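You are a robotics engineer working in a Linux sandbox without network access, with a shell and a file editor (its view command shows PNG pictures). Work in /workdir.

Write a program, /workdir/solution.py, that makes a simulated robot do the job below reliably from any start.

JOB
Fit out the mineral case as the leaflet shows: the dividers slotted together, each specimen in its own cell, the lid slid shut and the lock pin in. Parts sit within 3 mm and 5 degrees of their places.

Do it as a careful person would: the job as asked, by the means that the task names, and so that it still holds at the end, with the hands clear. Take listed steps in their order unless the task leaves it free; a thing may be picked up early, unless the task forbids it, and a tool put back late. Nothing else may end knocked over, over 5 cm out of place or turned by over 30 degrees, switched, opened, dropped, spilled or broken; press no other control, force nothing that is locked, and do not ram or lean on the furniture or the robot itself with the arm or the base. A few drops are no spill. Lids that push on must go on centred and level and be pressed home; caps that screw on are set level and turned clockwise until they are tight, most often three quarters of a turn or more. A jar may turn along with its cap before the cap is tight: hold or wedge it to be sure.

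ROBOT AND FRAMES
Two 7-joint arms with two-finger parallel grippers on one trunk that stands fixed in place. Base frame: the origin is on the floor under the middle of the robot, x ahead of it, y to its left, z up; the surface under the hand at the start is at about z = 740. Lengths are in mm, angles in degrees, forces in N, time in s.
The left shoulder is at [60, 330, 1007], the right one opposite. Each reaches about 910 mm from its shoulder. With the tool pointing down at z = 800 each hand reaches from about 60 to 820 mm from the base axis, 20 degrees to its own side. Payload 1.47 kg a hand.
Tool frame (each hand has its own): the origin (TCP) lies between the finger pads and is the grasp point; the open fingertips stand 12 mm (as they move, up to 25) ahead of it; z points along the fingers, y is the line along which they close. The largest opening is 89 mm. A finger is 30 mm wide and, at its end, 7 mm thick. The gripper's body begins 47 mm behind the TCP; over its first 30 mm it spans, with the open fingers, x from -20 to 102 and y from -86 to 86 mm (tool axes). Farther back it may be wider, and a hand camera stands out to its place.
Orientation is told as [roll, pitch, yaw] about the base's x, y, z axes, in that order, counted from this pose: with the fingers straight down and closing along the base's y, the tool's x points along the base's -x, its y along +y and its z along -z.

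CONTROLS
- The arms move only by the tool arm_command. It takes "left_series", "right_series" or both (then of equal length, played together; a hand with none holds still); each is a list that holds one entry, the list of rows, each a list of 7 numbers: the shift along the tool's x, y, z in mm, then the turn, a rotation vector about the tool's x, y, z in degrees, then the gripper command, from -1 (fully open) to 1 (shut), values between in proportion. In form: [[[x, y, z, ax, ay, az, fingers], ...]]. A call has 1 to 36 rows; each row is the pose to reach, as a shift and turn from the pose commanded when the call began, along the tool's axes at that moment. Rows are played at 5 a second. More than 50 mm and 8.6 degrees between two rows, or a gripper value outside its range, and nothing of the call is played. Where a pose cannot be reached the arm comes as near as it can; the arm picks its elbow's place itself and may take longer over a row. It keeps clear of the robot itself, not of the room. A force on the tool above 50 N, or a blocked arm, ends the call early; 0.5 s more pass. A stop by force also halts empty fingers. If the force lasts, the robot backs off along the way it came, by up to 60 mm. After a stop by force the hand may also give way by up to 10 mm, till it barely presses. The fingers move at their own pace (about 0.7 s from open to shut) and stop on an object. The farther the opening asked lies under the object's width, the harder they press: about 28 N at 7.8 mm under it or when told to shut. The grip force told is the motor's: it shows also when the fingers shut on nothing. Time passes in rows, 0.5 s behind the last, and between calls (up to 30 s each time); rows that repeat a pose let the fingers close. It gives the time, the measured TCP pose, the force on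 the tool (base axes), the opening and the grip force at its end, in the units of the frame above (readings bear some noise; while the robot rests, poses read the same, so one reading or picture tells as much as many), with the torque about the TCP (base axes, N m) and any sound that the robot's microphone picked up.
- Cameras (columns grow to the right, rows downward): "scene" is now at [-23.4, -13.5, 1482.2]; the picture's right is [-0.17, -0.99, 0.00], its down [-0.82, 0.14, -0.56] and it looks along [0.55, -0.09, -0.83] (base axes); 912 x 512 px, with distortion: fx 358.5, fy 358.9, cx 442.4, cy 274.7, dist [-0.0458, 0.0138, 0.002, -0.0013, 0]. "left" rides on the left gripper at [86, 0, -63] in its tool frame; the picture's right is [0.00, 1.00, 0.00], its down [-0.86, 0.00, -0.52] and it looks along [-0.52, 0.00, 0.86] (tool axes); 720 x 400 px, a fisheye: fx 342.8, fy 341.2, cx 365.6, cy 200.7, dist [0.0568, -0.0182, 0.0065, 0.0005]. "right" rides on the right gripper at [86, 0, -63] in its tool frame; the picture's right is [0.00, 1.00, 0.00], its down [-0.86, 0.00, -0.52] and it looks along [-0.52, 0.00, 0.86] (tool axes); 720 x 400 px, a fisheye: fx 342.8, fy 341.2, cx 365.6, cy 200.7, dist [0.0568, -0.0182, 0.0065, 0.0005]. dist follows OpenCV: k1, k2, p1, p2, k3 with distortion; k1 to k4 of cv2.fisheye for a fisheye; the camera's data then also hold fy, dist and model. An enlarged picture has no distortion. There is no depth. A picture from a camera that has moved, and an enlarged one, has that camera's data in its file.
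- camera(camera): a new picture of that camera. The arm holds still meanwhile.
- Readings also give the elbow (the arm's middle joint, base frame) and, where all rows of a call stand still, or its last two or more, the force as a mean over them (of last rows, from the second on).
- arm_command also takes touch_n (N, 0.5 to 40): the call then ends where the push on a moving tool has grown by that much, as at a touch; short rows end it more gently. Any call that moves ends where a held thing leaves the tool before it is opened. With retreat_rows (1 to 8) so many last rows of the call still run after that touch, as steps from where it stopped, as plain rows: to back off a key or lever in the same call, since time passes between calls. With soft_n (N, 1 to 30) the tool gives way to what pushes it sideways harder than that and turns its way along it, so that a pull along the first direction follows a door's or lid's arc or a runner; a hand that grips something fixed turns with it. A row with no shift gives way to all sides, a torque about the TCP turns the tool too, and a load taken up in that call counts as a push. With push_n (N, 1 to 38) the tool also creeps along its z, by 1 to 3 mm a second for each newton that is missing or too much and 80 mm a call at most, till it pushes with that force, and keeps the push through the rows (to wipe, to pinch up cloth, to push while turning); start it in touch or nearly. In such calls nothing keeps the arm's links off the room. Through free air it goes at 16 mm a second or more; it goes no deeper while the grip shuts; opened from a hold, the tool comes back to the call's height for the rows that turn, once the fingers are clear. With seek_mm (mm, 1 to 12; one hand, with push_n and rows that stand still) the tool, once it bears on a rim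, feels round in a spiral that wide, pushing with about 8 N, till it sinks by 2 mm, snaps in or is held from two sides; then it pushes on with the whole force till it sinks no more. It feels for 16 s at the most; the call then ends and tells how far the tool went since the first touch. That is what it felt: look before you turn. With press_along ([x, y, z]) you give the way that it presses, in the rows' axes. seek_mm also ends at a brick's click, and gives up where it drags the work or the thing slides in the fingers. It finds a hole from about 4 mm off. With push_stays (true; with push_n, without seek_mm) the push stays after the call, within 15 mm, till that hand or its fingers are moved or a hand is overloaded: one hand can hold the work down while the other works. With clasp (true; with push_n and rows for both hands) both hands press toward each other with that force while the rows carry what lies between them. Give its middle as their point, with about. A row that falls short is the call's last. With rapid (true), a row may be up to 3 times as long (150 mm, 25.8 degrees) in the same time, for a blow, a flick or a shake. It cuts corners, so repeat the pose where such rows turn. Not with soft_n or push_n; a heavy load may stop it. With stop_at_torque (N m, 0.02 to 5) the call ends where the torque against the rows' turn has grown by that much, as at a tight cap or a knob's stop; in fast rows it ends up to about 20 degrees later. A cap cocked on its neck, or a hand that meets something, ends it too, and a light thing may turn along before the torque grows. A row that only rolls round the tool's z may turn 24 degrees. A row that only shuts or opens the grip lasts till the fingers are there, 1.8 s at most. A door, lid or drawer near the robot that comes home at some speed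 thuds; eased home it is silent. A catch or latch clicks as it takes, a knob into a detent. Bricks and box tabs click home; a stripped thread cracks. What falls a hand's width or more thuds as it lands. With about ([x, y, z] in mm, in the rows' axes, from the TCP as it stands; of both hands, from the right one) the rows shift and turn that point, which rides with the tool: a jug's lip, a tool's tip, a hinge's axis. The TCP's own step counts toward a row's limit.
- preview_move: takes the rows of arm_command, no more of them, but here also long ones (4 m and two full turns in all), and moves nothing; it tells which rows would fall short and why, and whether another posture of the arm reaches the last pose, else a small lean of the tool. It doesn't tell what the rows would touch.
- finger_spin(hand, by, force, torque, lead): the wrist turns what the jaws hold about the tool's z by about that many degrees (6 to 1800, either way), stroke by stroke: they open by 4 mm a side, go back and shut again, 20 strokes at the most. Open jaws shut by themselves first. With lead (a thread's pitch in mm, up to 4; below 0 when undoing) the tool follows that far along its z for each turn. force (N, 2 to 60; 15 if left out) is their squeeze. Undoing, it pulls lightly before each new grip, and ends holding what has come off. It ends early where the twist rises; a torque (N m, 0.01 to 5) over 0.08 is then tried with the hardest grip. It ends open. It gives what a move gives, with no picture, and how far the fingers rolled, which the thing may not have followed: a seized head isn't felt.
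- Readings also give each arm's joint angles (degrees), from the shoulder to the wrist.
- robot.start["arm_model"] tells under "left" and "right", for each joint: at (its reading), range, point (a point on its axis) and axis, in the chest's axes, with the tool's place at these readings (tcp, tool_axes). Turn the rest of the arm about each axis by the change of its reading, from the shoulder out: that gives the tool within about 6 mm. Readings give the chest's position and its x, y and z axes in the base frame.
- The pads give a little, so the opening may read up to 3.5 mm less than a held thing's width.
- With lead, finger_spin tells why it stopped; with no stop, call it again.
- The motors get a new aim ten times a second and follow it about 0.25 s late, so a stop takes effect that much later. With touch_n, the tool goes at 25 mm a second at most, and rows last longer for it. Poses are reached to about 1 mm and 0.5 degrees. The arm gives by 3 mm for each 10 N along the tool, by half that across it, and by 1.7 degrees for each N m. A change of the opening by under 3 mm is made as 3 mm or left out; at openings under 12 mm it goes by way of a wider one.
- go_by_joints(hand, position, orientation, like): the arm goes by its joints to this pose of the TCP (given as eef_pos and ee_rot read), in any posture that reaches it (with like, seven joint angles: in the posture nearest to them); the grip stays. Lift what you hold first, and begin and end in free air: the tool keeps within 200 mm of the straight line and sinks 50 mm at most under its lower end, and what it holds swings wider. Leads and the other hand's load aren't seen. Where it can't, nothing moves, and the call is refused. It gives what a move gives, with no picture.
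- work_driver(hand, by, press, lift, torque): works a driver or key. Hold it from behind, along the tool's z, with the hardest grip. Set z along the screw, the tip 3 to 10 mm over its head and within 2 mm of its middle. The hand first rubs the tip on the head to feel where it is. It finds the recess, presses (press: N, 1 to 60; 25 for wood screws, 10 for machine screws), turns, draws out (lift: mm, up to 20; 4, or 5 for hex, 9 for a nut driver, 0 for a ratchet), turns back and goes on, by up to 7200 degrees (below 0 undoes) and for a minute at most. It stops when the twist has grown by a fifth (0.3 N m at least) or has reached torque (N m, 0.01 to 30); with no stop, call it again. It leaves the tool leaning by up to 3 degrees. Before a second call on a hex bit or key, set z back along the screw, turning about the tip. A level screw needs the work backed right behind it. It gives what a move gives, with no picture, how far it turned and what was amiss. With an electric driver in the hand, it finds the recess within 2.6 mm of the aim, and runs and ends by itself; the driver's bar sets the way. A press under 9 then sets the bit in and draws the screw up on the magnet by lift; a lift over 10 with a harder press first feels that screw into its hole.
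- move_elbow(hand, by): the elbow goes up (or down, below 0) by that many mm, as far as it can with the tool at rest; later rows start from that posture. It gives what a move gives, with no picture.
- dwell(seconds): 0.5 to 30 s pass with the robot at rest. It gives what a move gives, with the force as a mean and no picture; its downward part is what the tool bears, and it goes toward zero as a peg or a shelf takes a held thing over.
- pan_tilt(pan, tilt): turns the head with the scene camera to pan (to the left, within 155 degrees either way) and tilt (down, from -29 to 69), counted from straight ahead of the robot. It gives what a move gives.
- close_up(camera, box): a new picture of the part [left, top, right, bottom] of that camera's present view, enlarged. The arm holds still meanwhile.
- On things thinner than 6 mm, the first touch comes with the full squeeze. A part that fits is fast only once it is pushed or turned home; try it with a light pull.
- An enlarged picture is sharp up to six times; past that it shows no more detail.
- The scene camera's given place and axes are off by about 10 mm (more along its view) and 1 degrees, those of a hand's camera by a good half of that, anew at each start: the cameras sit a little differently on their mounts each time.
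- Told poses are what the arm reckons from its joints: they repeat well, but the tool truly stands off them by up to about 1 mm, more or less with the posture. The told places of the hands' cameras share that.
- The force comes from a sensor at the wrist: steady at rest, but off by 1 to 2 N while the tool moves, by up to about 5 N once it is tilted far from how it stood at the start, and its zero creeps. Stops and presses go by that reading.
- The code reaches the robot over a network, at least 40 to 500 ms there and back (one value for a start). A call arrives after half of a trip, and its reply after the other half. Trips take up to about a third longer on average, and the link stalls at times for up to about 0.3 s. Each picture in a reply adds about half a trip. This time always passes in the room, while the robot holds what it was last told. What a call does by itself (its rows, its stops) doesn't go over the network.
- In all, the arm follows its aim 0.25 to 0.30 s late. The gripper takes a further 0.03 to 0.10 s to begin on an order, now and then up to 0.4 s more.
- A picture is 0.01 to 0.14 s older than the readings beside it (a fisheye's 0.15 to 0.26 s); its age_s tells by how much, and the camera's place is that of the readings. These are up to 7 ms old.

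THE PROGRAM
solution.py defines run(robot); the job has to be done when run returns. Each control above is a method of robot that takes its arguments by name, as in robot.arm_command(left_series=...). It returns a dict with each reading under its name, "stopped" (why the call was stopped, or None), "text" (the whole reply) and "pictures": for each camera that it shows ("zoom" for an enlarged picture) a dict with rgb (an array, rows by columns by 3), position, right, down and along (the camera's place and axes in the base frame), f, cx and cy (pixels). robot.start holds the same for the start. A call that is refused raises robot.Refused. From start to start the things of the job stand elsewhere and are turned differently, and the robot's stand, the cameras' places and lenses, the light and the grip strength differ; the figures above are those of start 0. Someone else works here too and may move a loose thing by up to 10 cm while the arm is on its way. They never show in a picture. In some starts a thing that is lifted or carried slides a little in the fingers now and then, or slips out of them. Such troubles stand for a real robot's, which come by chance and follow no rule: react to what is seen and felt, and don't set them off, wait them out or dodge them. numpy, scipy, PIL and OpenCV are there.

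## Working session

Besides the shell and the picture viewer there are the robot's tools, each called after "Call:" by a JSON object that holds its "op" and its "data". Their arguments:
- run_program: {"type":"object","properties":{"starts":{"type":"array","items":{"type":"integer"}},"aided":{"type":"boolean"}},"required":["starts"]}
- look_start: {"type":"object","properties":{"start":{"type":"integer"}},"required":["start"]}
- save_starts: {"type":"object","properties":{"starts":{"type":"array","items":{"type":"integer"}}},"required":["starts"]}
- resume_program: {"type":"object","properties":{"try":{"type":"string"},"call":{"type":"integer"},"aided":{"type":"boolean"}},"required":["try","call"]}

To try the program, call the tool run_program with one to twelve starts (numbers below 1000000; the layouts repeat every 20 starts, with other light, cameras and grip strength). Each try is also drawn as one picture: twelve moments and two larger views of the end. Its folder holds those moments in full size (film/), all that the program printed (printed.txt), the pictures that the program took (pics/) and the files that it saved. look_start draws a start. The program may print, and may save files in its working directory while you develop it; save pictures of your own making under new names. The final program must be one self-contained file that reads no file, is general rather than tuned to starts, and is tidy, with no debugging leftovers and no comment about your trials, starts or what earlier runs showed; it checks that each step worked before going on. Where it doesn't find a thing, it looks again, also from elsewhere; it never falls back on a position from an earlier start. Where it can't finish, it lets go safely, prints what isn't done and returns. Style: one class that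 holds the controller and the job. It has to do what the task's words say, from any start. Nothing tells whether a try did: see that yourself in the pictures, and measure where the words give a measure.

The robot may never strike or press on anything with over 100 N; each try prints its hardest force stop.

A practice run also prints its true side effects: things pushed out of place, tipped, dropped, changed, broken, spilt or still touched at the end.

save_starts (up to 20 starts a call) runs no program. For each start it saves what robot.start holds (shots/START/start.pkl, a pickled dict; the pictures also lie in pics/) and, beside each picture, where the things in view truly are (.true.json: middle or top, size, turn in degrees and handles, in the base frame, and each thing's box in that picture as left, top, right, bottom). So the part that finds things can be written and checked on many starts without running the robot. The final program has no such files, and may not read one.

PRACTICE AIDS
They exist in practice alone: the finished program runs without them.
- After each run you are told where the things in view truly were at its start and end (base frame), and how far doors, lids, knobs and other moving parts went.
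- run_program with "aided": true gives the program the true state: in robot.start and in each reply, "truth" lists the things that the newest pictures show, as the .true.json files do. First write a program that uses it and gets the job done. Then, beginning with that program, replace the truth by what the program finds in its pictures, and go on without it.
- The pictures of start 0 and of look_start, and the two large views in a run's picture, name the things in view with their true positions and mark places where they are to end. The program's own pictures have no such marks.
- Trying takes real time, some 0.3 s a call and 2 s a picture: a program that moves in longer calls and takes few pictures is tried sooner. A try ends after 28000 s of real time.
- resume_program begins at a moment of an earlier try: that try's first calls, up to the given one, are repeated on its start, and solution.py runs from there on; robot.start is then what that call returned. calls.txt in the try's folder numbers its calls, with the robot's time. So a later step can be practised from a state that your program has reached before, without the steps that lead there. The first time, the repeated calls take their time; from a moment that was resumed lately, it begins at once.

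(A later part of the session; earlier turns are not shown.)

View /workdir/pics/a.png

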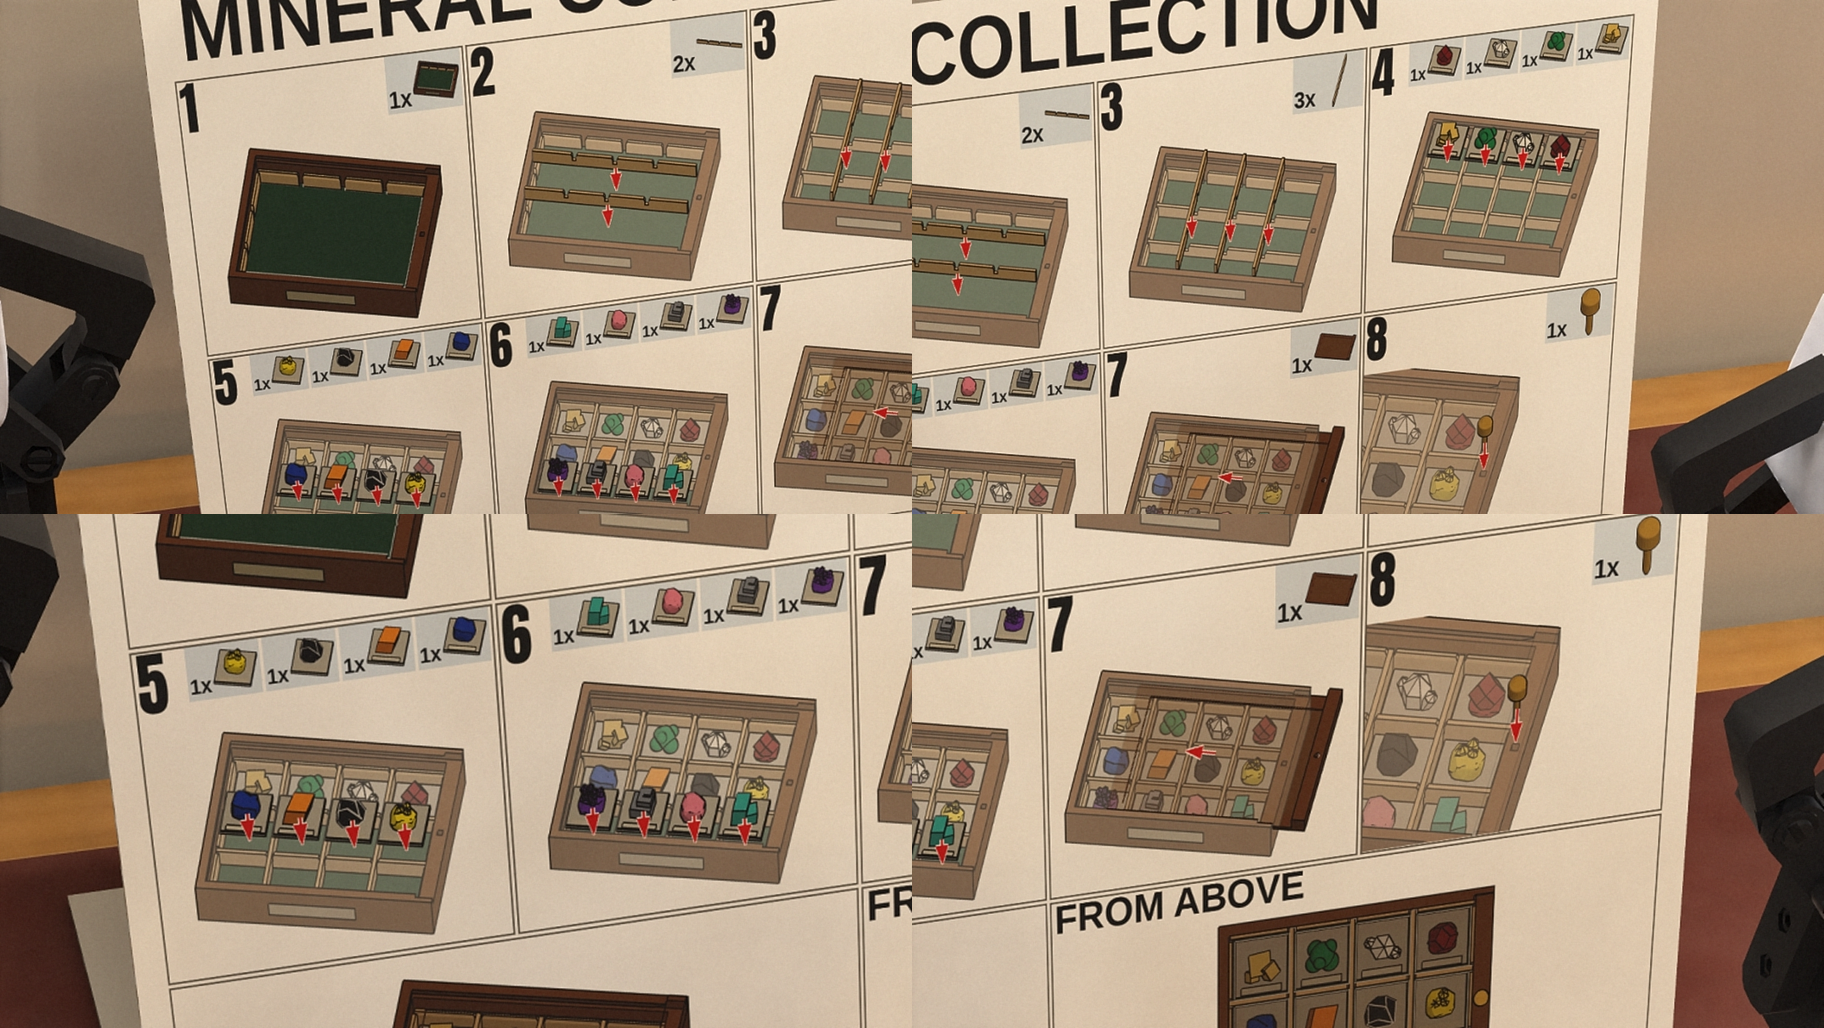

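View /workdir/pics/b.png

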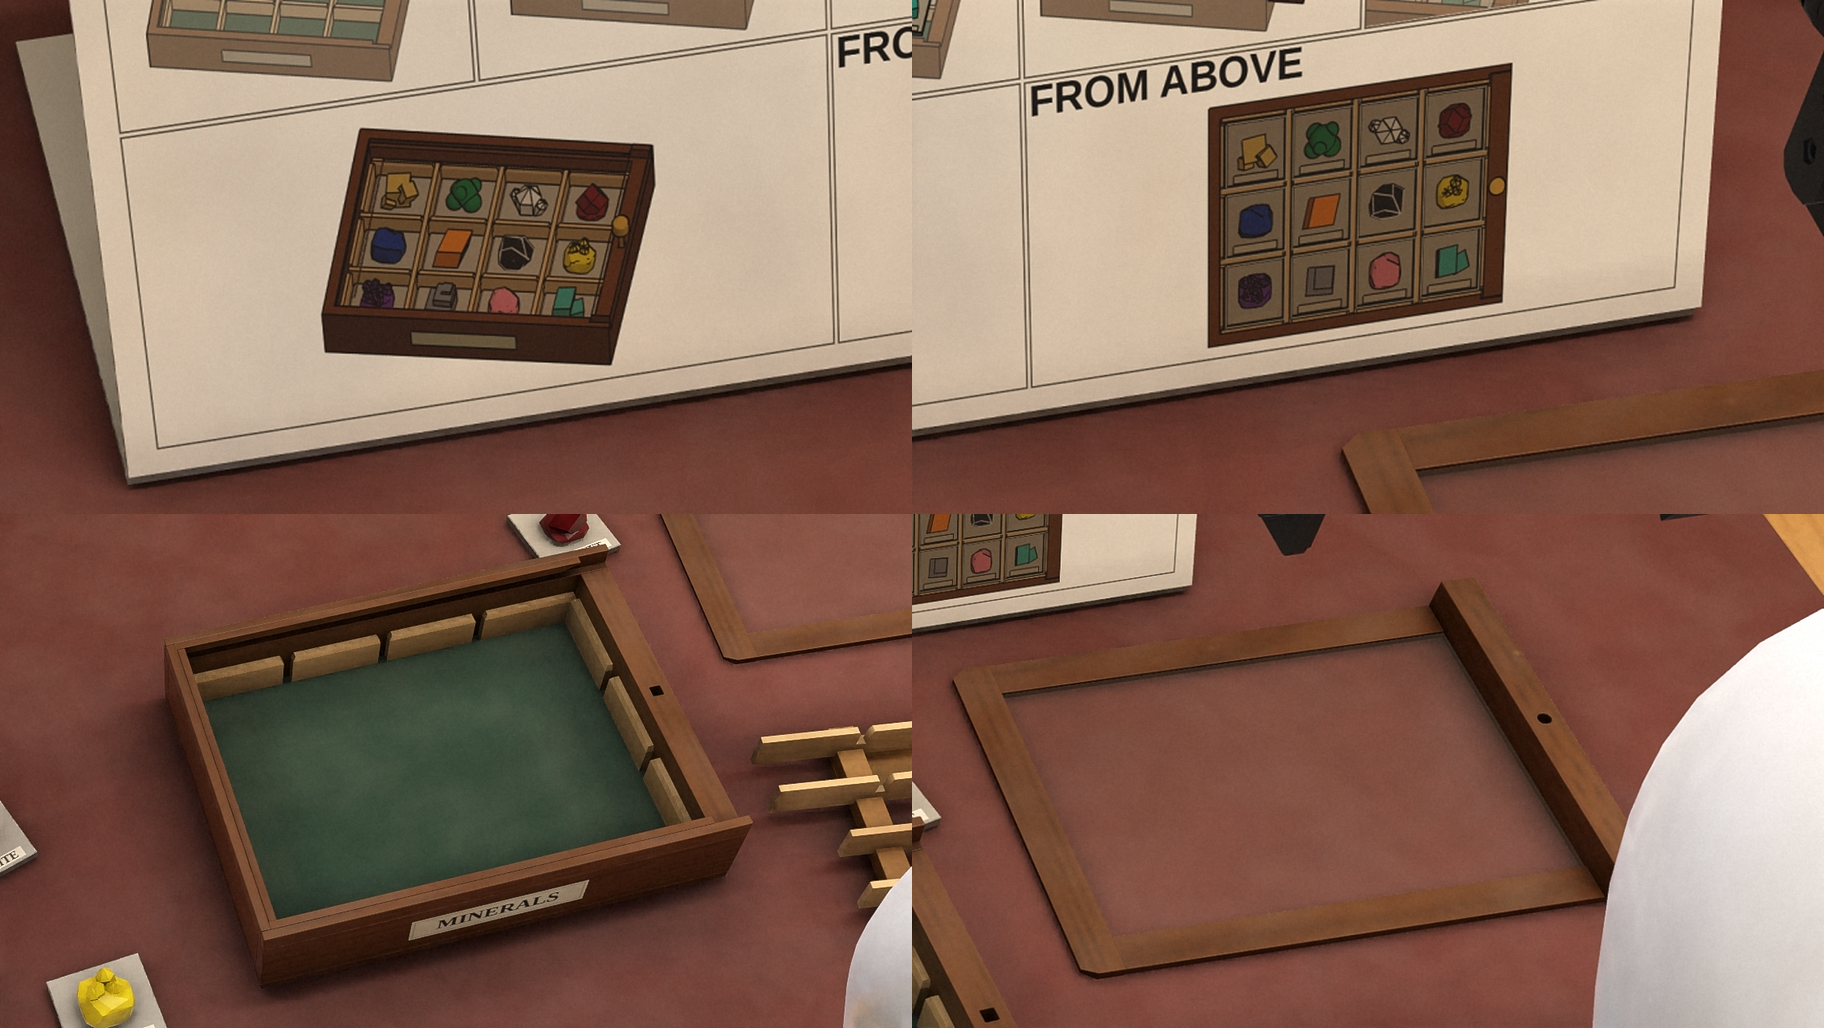

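View /workdir/runs/003_start3/film.png

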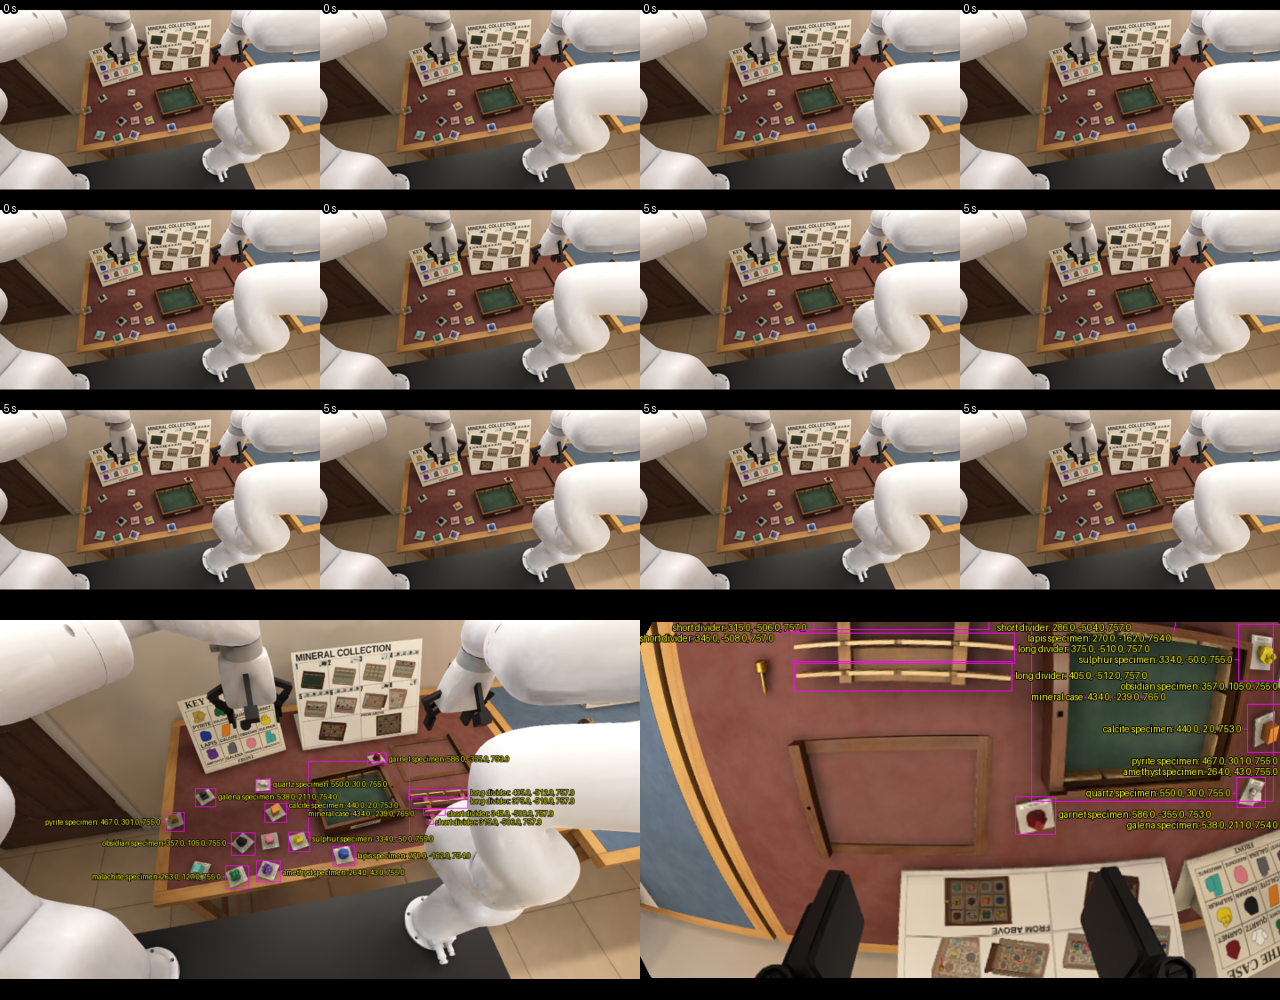

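```bash
cd /workdir
cat > dev.py <<'E'
import numpy as np, cv2, pickle, json
from scipy.spatial.transform import Rotation as Rot
R0=np.diag([-1.,1,-1])
def Rz(a): return Rot.from_euler('z',a,degrees=True).as_matrix()
def Ry(a): return Rot.from_euler('y',a,degrees=True).as_matrix()
def Rx(a): return Rot.from_euler('x',a,degrees=True).as_matrix()
def T(p,R=np.eye(3)):
    M=np.eye(4);M[:3,:3]=R;M[:3,3]=p;return M
def down(p,yaw,tilt=0): return T(p,Rz(yaw)@R0@Ry(tilt))
inv=np.linalg.inv
def tf(M,P): return np.asarray(P,float)@M[:3,:3].T+M[:3,3]
class Dev:
    def __init__(s,robot):
        s.r=robot; s.last=robot.start; s.cmd={h:s.pose(h) for h in('left','right')}; s.g={'left':-1,'right':-1}; s.shots=[]
    def pose(s,h):
        return T(s.last[h+'_eef_pos'],Rot.from_euler('xyz',s.last[h+'_ee_rot'],degrees=True).as_matrix()@R0)
    def st(s,h,tag=''):
        l=s.last; print(tag,l['clock'],l[h+'_eef_pos'],l[h+'_ee_rot'],'F',l[h+'_force'],'T',l[h+'_torque'],'gap',l[h+'_finger_gap'],l[h+'_gripper_force'],'q',l[h+'_joint angles'],l['stopped'],[x for x in l['text'].split('\n') if not x.startswith(('left_','right_','chest','head','clock','right joints','left joints'))])
    def rows(s,h,poses,g=None,**kw):
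        if g is not None: s.g[h]=g
        A=inv(s.cmd[h]); rows=[]
        for P in poses:
            D=A@P; rows.append([*map(float,D[:3,3]),*map(float,Rot.from_matrix(D[:3,:3]).as_rotvec(degrees=True)),float(s.g[h])])
        s.last=s.r.arm_command(**{h+'_series':[rows]},**kw)
        s.cmd[h]=poses[-1] if not s.last['stopped'] else s.pose(h)
        return s.last
    def go(s,h,P,g=None,step=30,ang=7,hold=1,**kw):
        A=s.cmd[h]; rv=Rot.from_matrix(P[:3,:3]@A[:3,:3].T).as_rotvec()
        n=int(max(1,np.ceil(np.linalg.norm(P[:3,3]-A[:3,3])/step),np.ceil(np.degrees(np.linalg.norm(rv))/ang)))
        L=[T(A[:3,3]+(P[:3,3]-A[:3,3])*k/n,Rot.from_rotvec(rv*k/n).as_matrix()@A[:3,:3]) for k in range(1,n+1)]+[P]*hold
        for i in range(0,len(L),24):
            s.rows(h,L[i:i+24],g,**kw)
            if s.last['stopped']: break
        return s.last
    def joints(s,h,P,like=None):
        e=Rot.from_matrix(P[:3,:3]@R0.T).as_euler('xyz',degrees=True)
        kw={} if like is None else {'like':[float(v) for v in like]}
        s.last=s.r.go_by_joints(hand=h,position=[float(v) for v in P[:3,3]],orientation=[float(v) for v in e],**kw)
        s.cmd[h]=s.pose(h)
    def shot(s,h,box=None,tag=''):
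        r=s.r.camera(camera=h) if box is None else s.r.close_up(camera=h,box=[float(b) for b in box])
        p=dict(r['pictures'][h if box is None else 'zoom']); p['tag']=tag; p['cam']=h
        if h!='scene': p['tool']=s.pose(h); p['gap']=s.last[h+'_finger_gap']; p['q']=s.last[h+'_joint angles']
        p['truth']=r.get('truth')
        s.shots.append(p); return p
    def save(s,name='shots.pkl'): pickle.dump(s.shots,open(name,'wb'))
E
cat > solution.py <<'E'
import sys,os; sys.path.insert(0,'/workdir')
from dev import *
def run(robot):
    print(os.getcwd(),os.listdir('.'))
    d=Dev(robot)
    d.joints('left',down([250,520,1050],180),[30,-20,0,100,0,90,0]); d.st('left')
    d.joints('right',down([250,-560,1050],180),[30,-20,0,100,0,90,0]); d.st('right')
    d.shot('scene')
    for box in ([570,230,720,330],[530,170,680,260],[660,280,740,330]):
        print([(t['name'],t['centre'],t['size'],t['yaw']) for t in d.shot('scene',box)['truth']])
    h='right'
    for yaw,z in ((180,950),(90,950),(20,950),(90,880),(180,880),(270,880),(270,950)):
        c=Rz(yaw)@[1,0,0]
        d.go(h,down(np.array([495,-158,z])-c*(0.6*(z+63-770)-86),yaw)); d.st(h)
        d.shot(h); d.shot(h,[180,70,540,330])
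    for tgt,yaw,z in (([400,-445],270,900),([400,-445],180,900),([400,-445],90,900),([590,-470],90,900),([590,-470],180,900),([590,-470],270,900)):
        c=Rz(yaw)@[1,0,0]
        d.go(h,down(np.array([*tgt,z])-c*(0.6*(z+63-750)-86),yaw)); d.st(h)
        d.shot(h); p=d.shot(h,[180,70,540,330])
    print([(t['name'],t['centre'],t['size'],t['yaw']) for t in p['truth']])
    d.save()
E
```

```text
(no output)
```

Call:
{"op": "run_program", "data": {"starts": [5], "aided": true}}

```text
start 5: the program ran to its end; ended at 71 s after 45 calls; force stops 0; side effects: none; picture: runs/004_start5/film.png
truly, at the start (base frame, mm): mineral case middle [495.0, -158.0, 765.0], turned -90.0 degrees; short divider middle [340.0, -445.0, 757.0], turned -90.0 degrees; short divider middle [370.0, -445.0, 757.0], turned -90.0 degrees; short divider middle [400.0, -445.0, 757.0], turned -90.0 degrees; long divider middle [430.0, -445.0, 757.0], turned -90.0 degrees; long divider middle [460.0, -445.0, 757.0], turned -90.0 degrees; pyrite specimen middle [460.0, 305.0, 755.0], turned -23.0 degrees; malachite specimen middle [637.0, 327.0, 755.0], turned 160.0 degrees; quartz specimen middle [585.0, 217.0, 755.0], turned -55.0 degrees; garnet specimen middle [339.0, -52.0, 753.0], turned -101.0 degrees; lapis specimen middle [504.0, 65.0, 754.0], turned -87.0 degrees; calcite specimen middle [582.0, 128.0, 753.0], turned -125.0 degrees; obsidian specimen middle [363.0, 296.0, 755.0], turned 169.0 degrees; sulphur specimen middle [343.0, 95.0, 755.0], turned -174.0 degrees; amethyst specimen middle [470.0, 224.0, 755.0], turned -56.0 degrees; galena specimen middle [632.0, -140.0, 754.0], turned 172.0 degrees
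truly, at the end (base frame, mm): mineral case middle [495.0, -158.0, 765.0], turned -90.0 degrees; short divider middle [340.0, -445.0, 757.0], turned -90.0 degrees; short divider middle [370.0, -445.0, 757.0], turned -90.0 degrees; short divider middle [400.0, -445.0, 757.0], turned -90.0 degrees; long divider middle [430.0, -445.0, 757.0], turned -90.0 degrees; long divider middle [460.0, -445.0, 757.0], turned -90.0 degrees; pyrite specimen middle [460.0, 305.0, 755.0], turned -23.0 degrees; malachite specimen middle [637.0, 327.0, 755.0], turned 160.0 degrees; quartz specimen middle [585.0, 217.0, 755.0], turned -55.0 degrees; garnet specimen middle [339.0, -52.0, 753.0], turned -101.0 degrees; lapis specimen middle [504.0, 65.0, 754.0], turned -87.0 degrees; calcite specimen middle [582.0, 128.0, 753.0], turned -125.0 degrees; obsidian specimen middle [363.0, 296.0, 755.0], turned 169.0 degrees; sulphur specimen middle [343.0, 95.0, 755.0], turned -174.0 degrees; amethyst specimen middle [470.0, 224.0, 755.0], turned -56.0 degrees; galena specimen middle [632.0, -140.0, 754.0], turned 172.0 degrees
.1] T [-0.03, 0.02, 0.0] gap 88.7 0.0 q [-20.7, 12.4, 43.2, 120.9, -11.4, 50.7, 29.1] None []
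 38.4 [496.6, -140.5, 878.4] [-0.1, -0.1, -90.4] F [0.1, 0.2, 0.1] T [-0.03, 0.01, -0.01] gap 88.7 0.1 q [-31.7, 13.8, 57.3, 122.8, -15.1, 50.8, -55.1] None []
 41.3 [496.4, -98.6, 948.9] [-0.1, -0.1, -90.4] F [0.2, -0.2, -0.1] T [0.02, 0.01, -0.01] gap 88.7 0.1 q [-28.7, 10.9, 60.0, 113.0, -10.7, 62.1, -53.7] None []
 45.9 [399.8, -403.7, 899.4] [-0.1, -0.1, -90.4] F [-0.1, 0.0, -0.2] T [0.0, -0.02, 0.0] gap 88.7 0.0 q [-44.3, -21.5, 31.3, 147.1, 13.8, 52.4, -112.8] None []
 50.9 [442.6, -445.7, 899.2] [0.0, -0.2, 179.7] F [-0.1, 0.1, 0.0] T [-0.01, -0.02, 0.01] gap 88.7 0.1 q [-62.5, -11.3, 44.7, 137.4, 10.1, 51.4, -24.4] None []
 55.9 [400.2, -486.8, 899.1] [0.1, -0.1, 89.9] F [0.2, -0.1, 0.2] T [0.01, 0.02, 0.0] gap 88.7 0.1 q [-78.7, -21.0, 52.1, 141.7, 20.6, 53.6, 48.9] None []
 59.6 [590.1, -513.1, 898.7] [0.1, -0.1, 90.0] F [0.4, -0.6, 0.0] T [0.09, 0.04, 0.01] gap 88.7 0.1 q [-63.7, 32.0, 54.1, 99.7, -28.6, 63.4, 89.7] None []
 64.6 [632.1, -471.1, 898.4] [-0.1, -0.2, 180.0] F [0.2, 0.0, 0.0] T [0.0, 0.01, -0.01] gap 88.7 0.1 q [-61.2, 46.3, 66.0, 90.3, -43.7, 72.8, 11.9] None []
 69.6 [590.1, -429.9, 899.0] [0.0, -0.1, -90.1] F [0.2, -0.1, -0.1] T [0.02, 0.02, -0.01] gap 88.7 0.0 q [-72.7, 52.9, 83.4, 102.9, -54.5, 77.1, -66.1] None []
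[('mineral case', [495.0, -158.0, 765.0], [245.0, 184.0, 51.0], -90.0), ('short divider', [340.0, -445.0, 757.0], [164.0, 4.0, 20.0], -90.0), ('short divider', [370.0, -445.0, 757.0], [164.0, 4.0, 20.0], -90.0), ('short divider', [400.0, -445.0, 757.0], [164.0, 4.0, 20.0], -90.0), ('long divider', [430.0, -445.0, 757.0], [218.0, 4.0, 20.0], -90.0), ('long divider', [460.0, -445.0, 757.0], [218.0, 4.0, 20.0], -90.0), ('pyrite specimen', [460.0, 305.0, 755.0], [47.0, 47.0, 30.0], -23.0), ('malachite specimen', [637.0, 327.0, 755.0], [47.0, 47.0, 29.0], 160.0), ('quartz specimen', [585.0, 217.0, 755.0], [47.0, 47.0, 31.0], -55.0), ('garnet specimen', [339.0, -52.0, 753.0], [47.0, 47.0, 27.0], -101.0), ('lapis specimen', [504.0, 65.0, 754.0], [47.0, 47.0, 28.0], -87.0), ('calcite specimen', [582.0, 128.0, 753.0], [47.0, 47.0, 26.0], -125.0), ('obsidian specimen', [363.0, 296.0, 755.0], [47.0, 47.0, 30.0], 169.0), ('sulphur specimen', [343.0, 95.0, 755.0], [47.0, 47.0, 30.0], -174.0), ('amethyst specimen', [470.0, 224.0, 755.0], [47.0, 47.0, 29.0], -56.0), ('galena specimen', [632.0, -140.0, 754.0], [47.0, 47.0, 29.0], 172.0)]
```

```bash
cd /workdir; ls runs runs/004_start5 | head -30; cut -c1-260 runs/004_start5/printed.txt | head -12; python3 -c "
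import pickle,cv2,numpy as np,glob
f=glob.glob('runs/004_start5/**/shots.pkl',recursive=True);print(f)
S=pickle.load(open(f[0],'rb'))
for i,p in enumerate(S): print(i,p['cam'],p['rgb'].shape,p['f'],p['cx'],p['cy'],p['position'],p['along'])
" | head -12
```

```text
runs:
002_start1
003_start3
004_start5

runs/004_start5:
calls.txt
film
film.png
pics
printed.txt
shots.pkl
solution.py
/workdir/runs/004_start5 ['.link', 'solution.py', 'printed.txt', 'pics']
 3.7 [250.0, 520.4, 1049.4] [0.1, 0.0, -179.7] F [0.2, 0.3, 0.0] T [-0.04, 0.02, 0.0] gap 88.7 0.1 q [10.4, -55.4, -34.1, 136.7, -27.4, 93.1, -12.0] None []
 7.1 [249.9, -560.4, 1050.3] [-0.1, 0.1, -179.8] F [0.3, 0.1, -0.2] T [0.0, 0.04, 0.0] gap 88.7 0.0 q [-0.1, -46.2, -34.2, 133.5, -23.9, 87.5, -24.4] None []
[('mineral case', [495.0, -158.0, 765.0], [245.0, 184.0, 51.0], -90.0), ('short divider', [340.0, -445.0, 757.0], [164.0, 4.0, 20.0], -90.0), ('short divider', [370.0, -445.0, 757.0], [164.0, 4.0, 20.0], -90.0), ('short divider', [400.0, -445.0, 757.0], [164.0
[('mineral case', [495.0, -158.0, 765.0], [245.0, 184.0, 51.0], -90.0), ('short divider', [340.0, -445.0, 757.0], [164.0, 4.0, 20.0], -90.0), ('short divider', [370.0, -445.0, 757.0], [164.0, 4.0, 20.0], -90.0), ('short divider', [400.0, -445.0, 757.0], [164.0
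[('mineral case', [495.0, -158.0, 765.0], [245.0, 184.0, 51.0], -90.0), ('short divider', [340.0, -445.0, 757.0], [164.0, 4.0, 20.0], -90.0), ('short divider', [370.0, -445.0, 757.0], [164.0, 4.0, 20.0], -90.0), ('short divider', [400.0, -445.0, 757.0], [164.0
 14.4 [555.8, -158.7, 948.1] [0.1, -0.3, 179.7] F [-0.1, 0.0, -0.1] T [0.0, 0.0, 0.01] gap 88.7 0.1 q [22.4, 11.5, -3.7, 105.8, 0.9, 63.0, 18.7] None []
 19.3 [495.6, -218.2, 948.6] [0.0, 0.0, 89.8] F [0.3, 0.2, -0.2] T [-0.02, 0.05, 0.0] gap 88.7 0.0 q [22.4, -2.6, -7.9, 123.0, -0.5, 59.6, 104.9] None []
 23.8 [439.5, -179.2, 948.3] [-0.2, 0.1, 19.7] F [0.2, -0.2, -0.1] T [0.02, 0.03, 0.01] gap 88.7 0.2 q [-16.5, -13.0, 36.3, 131.1, 8.6, 59.8, 175.0] None []
 28.3 [496.6, -176.8, 878.6] [0.3, 0.1, 89.9] F [0.1, 0.1, 0.1] T [-0.02, 0.01, 0.01] gap 88.7 0.0 q [-14.1, 6.5, 34.0, 126.0, -4.8, 49.0, 113.0] None []
 33.3 [513.9, -158.8, 878.5] [0.4, 0.0, 179.9] F [0.1, 0.2, -0.1] T [-0.03, 0.02, 0.0] gap 88.7 0.0 q [-20.7, 12.4, 43.2, 120.9, -11.4, 50.7, 29.1] None []
 38.4 [496.6, -140.5, 878.4] [-0.1, -0.1, -90.4] F [0.1, 0.2, 0.1] T [-0.03, 0.01, -0.01] gap 88.7 0.1 q [-31.7, 13.8, 57.3, 122.8, -15.1, 50.8, -55.1] None []
['runs/004_start5/shots.pkl']
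0 scene (512, 912, 3) 478.1 442.4 274.7 [ -23.   -15.5 1483. ] [ 0.5602 -0.11   -0.8211]
1 scene (514, 912, 3) 2418.8 -582.7 231.4 [ -23.   -15.5 1483. ] [ 0.5601 -0.11   -0.8211]
2 scene (514, 912, 3) 2679.4 -466.4 596.5 [ -23.   -15.5 1483. ] [ 0.5601 -0.1099 -0.8211]
3 scene (514, 912, 3) 4833.4 -2188.7 -50.4 [ -23.   -15.5 1483. ] [ 0.5601 -0.1099 -0.8211]
4 right (400, 720, 3) 342.8 365.6 200.7 [ 642.7 -157.9 1011.1] [-0.5225  0.0021 -0.8527]
5 right (720, 720, 3) 602.2 373.1 361.5 [ 642.7 -158.  1011. ] [-0.5225  0.0021 -0.8527]
6 right (400, 720, 3) 342.8 365.6 200.7 [ 496.5 -304.8 1011.3] [-0.0012  0.5161 -0.8565]
7 right (720, 720, 3) 602.2 373.1 361.5 [ 496.5 -304.8 1011.2] [-0.0015  0.516  -0.8566]
8 right (400, 720, 3) 342.8 365.6 200.7 [ 359.  -208.7 1011.1] [ 0.4849  0.1719 -0.8574]
9 right (720, 720, 3) 602.2 373.1 361.5 [ 359.  -208.8 1011.2] [ 0.4851  0.1719 -0.8573]
10 right (400, 720, 3) 342.8 365.6 200.7 [ 497.3 -263.3  941.3] [-0.004   0.5155 -0.8569]
```

```bash
cd /workdir; cat > mon.py <<'E'
import sys,pickle,cv2,numpy as np
def mon(ims,cols,out='pics/a.png',w=None):
    h=max(i.shape[0] for i in ims); W=max(i.shape[1] for i in ims)
    ims=[np.pad(i,((0,h-i.shape[0]),(0,W-i.shape[1]),(0,0))) for i in ims]
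    while len(ims)%cols: ims.append(np.zeros_like(ims[0]))
    M=np.vstack([np.hstack(ims[k:k+cols]) for k in range(0,len(ims),cols)])
    if w: M=cv2.resize(M,(w,int(M.shape[0]*w/M.shape[1])),interpolation=cv2.INTER_AREA)
    cv2.imwrite(out,M[...,::-1])
if __name__=='__main__':
    S=pickle.load(open(sys.argv[1]+'/shots.pkl','rb'))
    mon([S[int(k)]['rgb'] for k in sys.argv[2].split(',')],int(sys.argv[3]),w=int(sys.argv[4]) if len(sys.argv)>4 else None)
E
python3 mon.py runs/004_start5 5,7,13,21,23,25 3 1800; cp pics/a.png pics/b.png;  python3 mon.py runs/004_start5 1,3 2 1400
```

```text
(no output)
```

View /workdir/pics/b.png

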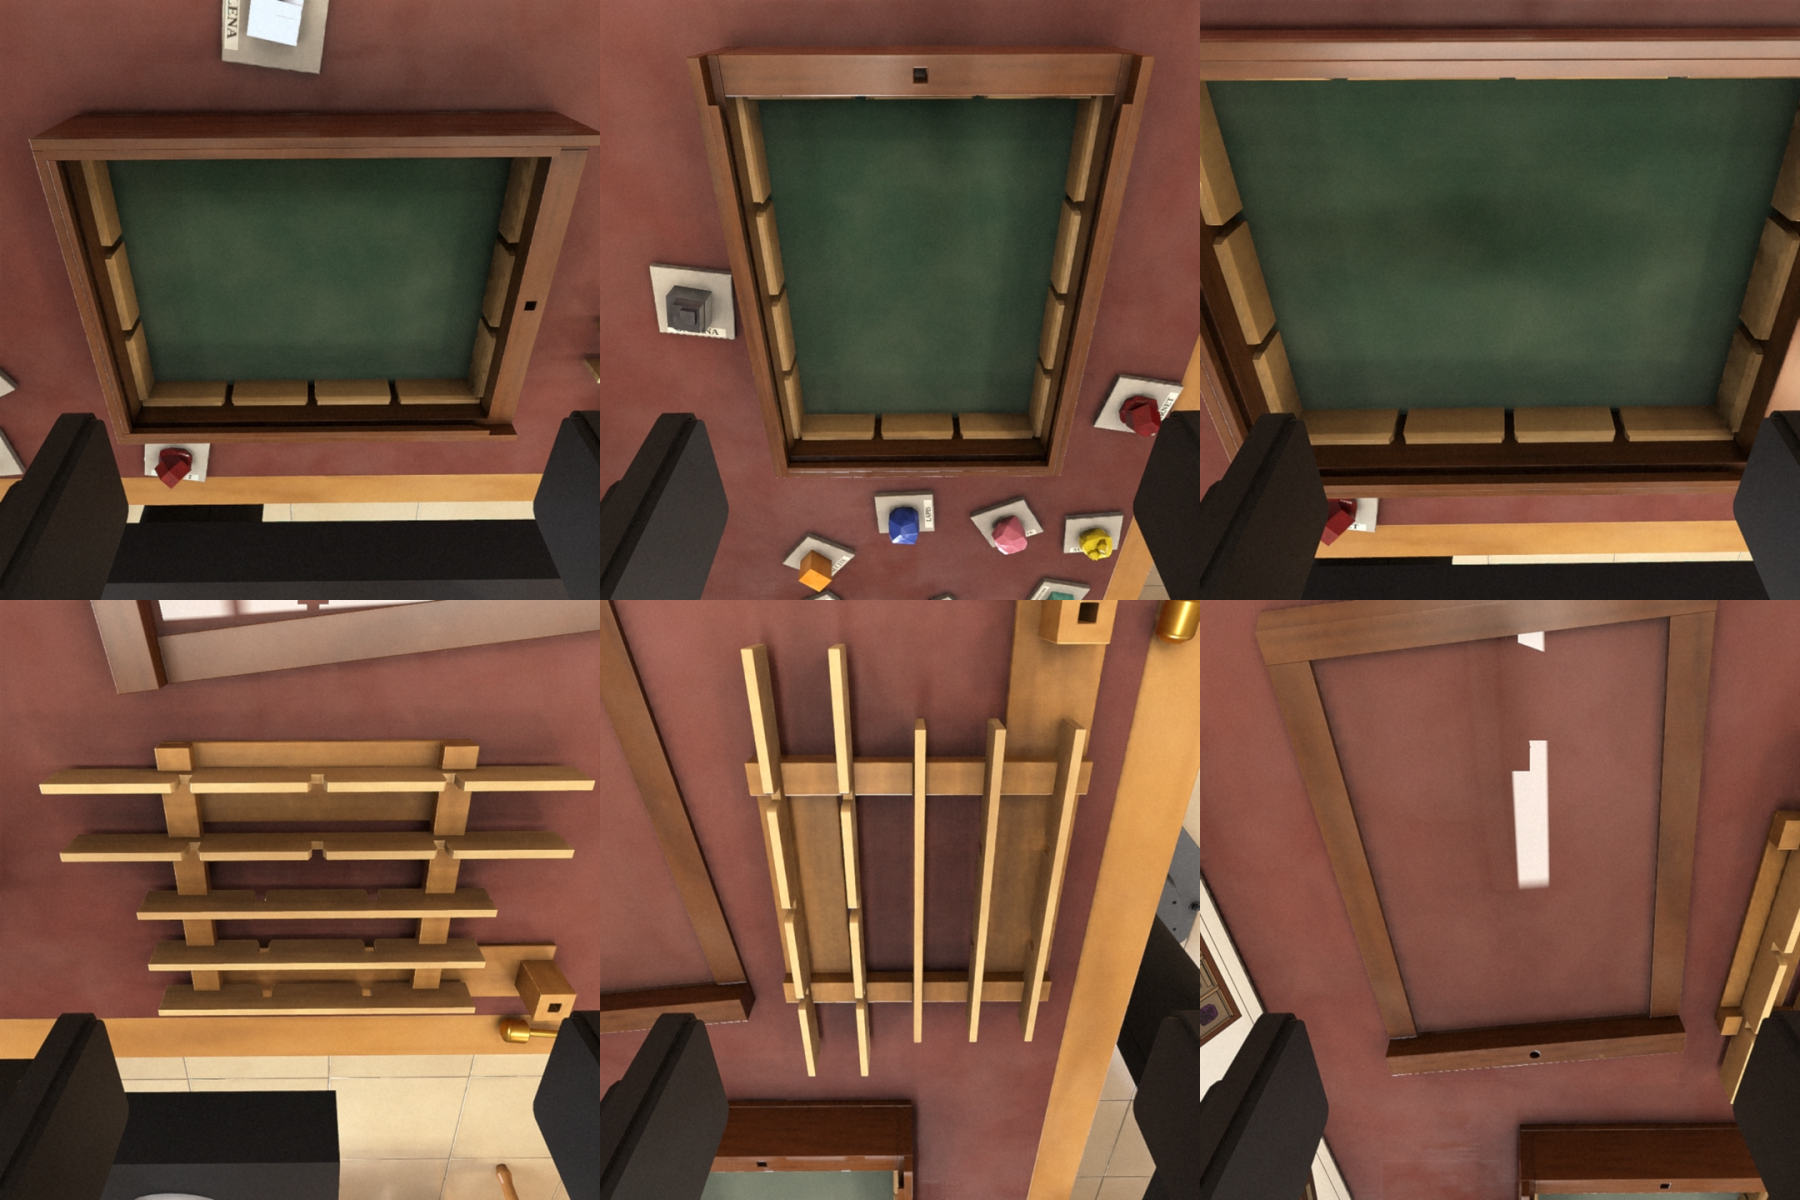

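View /workdir/pics/a.png

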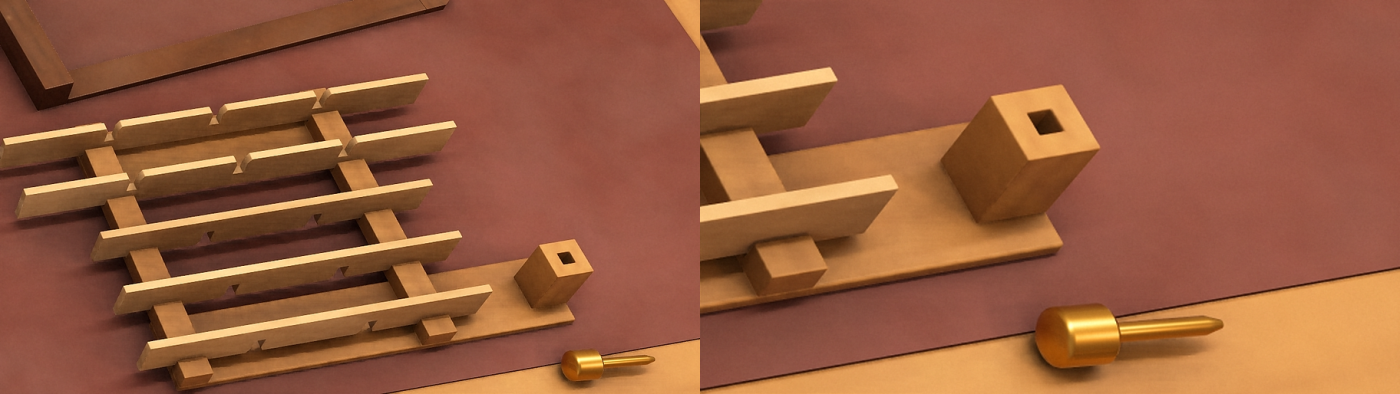

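```bash
cd /workdir; cat >> dev.py <<'E'

def camT(p):
    R=np.array([p['right'],p['down'],p['along']],float).T
    U,_,V=np.linalg.svd(R); return T(p['position'],U@V)
def dT(v): return T(v[:3],Rot.from_rotvec(v[3:6],degrees=True).as_matrix())
def projc(p,Q):
    Q=np.asarray(Q,float); z=Q[...,2]; m=p.get('model'); f=p['f']; fy=p.get('fy',f)
    if m=='fisheye':
        r=np.hypot(Q[...,0],Q[...,1])+1e-12; th=np.arctan2(r,z); k=p['dist']; t2=th*th
        s=th*(1+t2*(k[0]+t2*(k[1]+t2*(k[2]+t2*k[3]))))/r; x,y=Q[...,0]*s,Q[...,1]*s
    else:
        x,y=Q[...,0]/z,Q[...,1]/z
        if m:
            k1,k2,p1,p2,k3=p['dist']; r2=x*x+y*y; s=1+r2*(k1+r2*(k2+r2*k3))
            x,y=x*s+2*p1*x*y+p2*(r2+2*x*x),y*s+p1*(r2+2*y*y)+2*p2*x*y
    return np.stack([x*f+p['cx'],y*fy+p['cy']],-1)
def proj(p,P): return projc(p,tf(inv(p['T']),P))
def raysc(p,uv):
    uv=np.asarray(uv,float).reshape(-1,1,2); K=np.array([[p['f'],0,p['cx']],[0,p.get('fy',p['f']),p['cy']],[0,0,1]]); m=p.get('model')
    if m=='fisheye': xy=cv2.fisheye.undistortPoints(uv,K,np.array(p['dist']))
    else: xy=cv2.undistortPoints(uv,K,np.array(p['dist']) if m else None)
    d=np.c_[xy.reshape(-1,2),np.ones(len(uv))]; return d/np.linalg.norm(d,axis=1)[:,None]
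def onplane(p,uv,z):
    d=raysc(p,uv)@p['T'][:3,:3].T; o=p['T'][:3,3]; return o+d*((z-o[2])/d[:,2])[:,None]
def tri(obs):
    A=np.zeros((3,3));b=np.zeros(3)
    for p,uv in obs:
        d=p['T'][:3,:3]@raysc(p,uv)[0]; M=np.eye(3)-np.outer(d,d); A+=M; b+=M@p['T'][:3,3]
    X=np.linalg.solve(A,b); return X,[round(float(np.linalg.norm(proj(p,X)-uv)),1) for p,uv in obs]
def ortho(p,M,x0,x1,y0,y1,res):
    X,Y=np.meshgrid(np.arange(x0,x1,res),np.arange(y1,y0,-res))
    uv=proj(p,tf(M,np.stack([X,Y,0*X],-1))).astype(np.float32)
    return cv2.remap(p['rgb'],uv[...,0],uv[...,1],cv2.INTER_LINEAR)
def load(run,he={}):
    S=pickle.load(open(run+'/shots.pkl','rb'))
    for p in S: p['T']=camT(p)@dT(np.array(he.get(p['cam'],np.zeros(6))))
    return S
E
cat > ba.py <<'E'
from dev import *
from scipy.optimize import least_squares
import sys
S=load(sys.argv[1]); V=[p for p in S if p['cam']=='right']
for p in V[:2]: print(np.round(inv(p['tool'])@p['T'],3))
sift=cv2.SIFT_create(3000,contrastThreshold=0.015)
F=[]
for p in V:
    g=cv2.cvtColor(p['rgb'],cv2.COLOR_RGB2GRAY); k,d=sift.detectAndCompute(g,None)
    k2=np.array([a.pt for a in k])-0.25; ok=np.array([a.size<8 for a in k]); F.append((k2[ok],d[ok]))
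M=[]
bf=cv2.BFMatcher()
for i in range(len(V)):
  for j in range(i+1,len(V)):
    if np.linalg.norm(V[i]['T'][:3,3]-V[j]['T'][:3,3])<5: continue
    m=[a for a,b in bf.knnMatch(F[i][1],F[j][1],k=2) if a.distance<0.7*b.distance]
    if not m: continue
    a=raysc(V[i],F[i][0][[x.queryIdx for x in m]]); b=raysc(V[j],F[j][0][[x.trainIdx for x in m]])
    M.append((i,j,a,b))
def res(v,full=False):
    out=[];Z=[]
    for i,j,a,b in M:
        A=V[i]['T']@dT(v);B=V[j]['T']@dT(v); da=a@A[:3,:3].T; db=b@B[:3,:3].T; n=np.cross(da,db); n/=np.linalg.norm(n,axis=1)[:,None]
        w=B[:3,3]-A[:3,3]; out.append(n@w)
        t=np.einsum('ij,ij->i',np.cross(w,db),n)/np.linalg.norm(np.cross(da,db),axis=1); Z.append(A[2,3]+t*da[:,2])
    return (out,Z) if full else np.concatenate(out)
o,Z=res(np.zeros(6),True)
M=[(i,j,a[k],b[k]) for (i,j,a,b),r,z in zip(M,o,Z) for k in [(abs(r)<15)&(z>715)&(z<850)] if k.any()]
v=np.zeros(6)
for sc in (3,1,.4):
    r=least_squares(res,v,loss='cauchy',f_scale=sc); v=r.x; print(np.round(v,2),len(r.fun),np.percentile(abs(r.fun),[25,50,75]))
o,Z=res(v,True); z=np.concatenate(Z)[abs(r.fun)<.5]; print(np.histogram(z,np.arange(730,800,2)))
E
python3 ba.py runs/004_start5
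```

```text
[[ 0.0000e+00 -8.5500e-01 -5.1800e-01  8.6564e+01]
 [ 1.0000e+00  1.0000e-03 -1.0000e-03 -1.1440e+00]
 [ 1.0000e-03 -5.1800e-01  8.5500e-01 -6.3456e+01]
 [ 0.0000e+00  0.0000e+00  0.0000e+00  1.0000e+00]]
[[ 0.0000e+00 -8.5500e-01 -5.1800e-01  8.6565e+01]
 [ 1.0000e+00  1.0000e-03 -1.0000e-03 -1.0440e+00]
 [ 1.0000e-03 -5.1800e-01  8.5500e-01 -6.3356e+01]
 [ 0.0000e+00  0.0000e+00  0.0000e+00  1.0000e+00]]
[ -3.07  12.78 -13.56  -0.27   0.27   0.18] 1366 [0.21942162 0.55319906 2.17586372]
[-3.18  4.81 -0.46 -0.28  0.27  0.17] 1366 [0.21481793 0.53341767 2.1667519 ]
[-3.18 -1.72 10.3  -0.28  0.28  0.16] 1366 [0.21091669 0.54692918 2.18683158]
(array([ 6,  6,  9,  7, 23, 10, 17, 13, 11,  7, 20, 11, 12, 33, 33, 28, 10,
       11, 12, 16, 18, 55, 16, 25,  9, 12, 22, 15,  8,  7, 18, 18,  6,  6]), array([730, 732, 734, 736, 738, 740, 742, 744, 746, 748, 750, 752, 754,
       756, 758, 760, 762, 764, 766, 768, 770, 772, 774, 776, 778, 780,
       782, 784, 786, 788, 790, 792, 794, 796, 798]))
```

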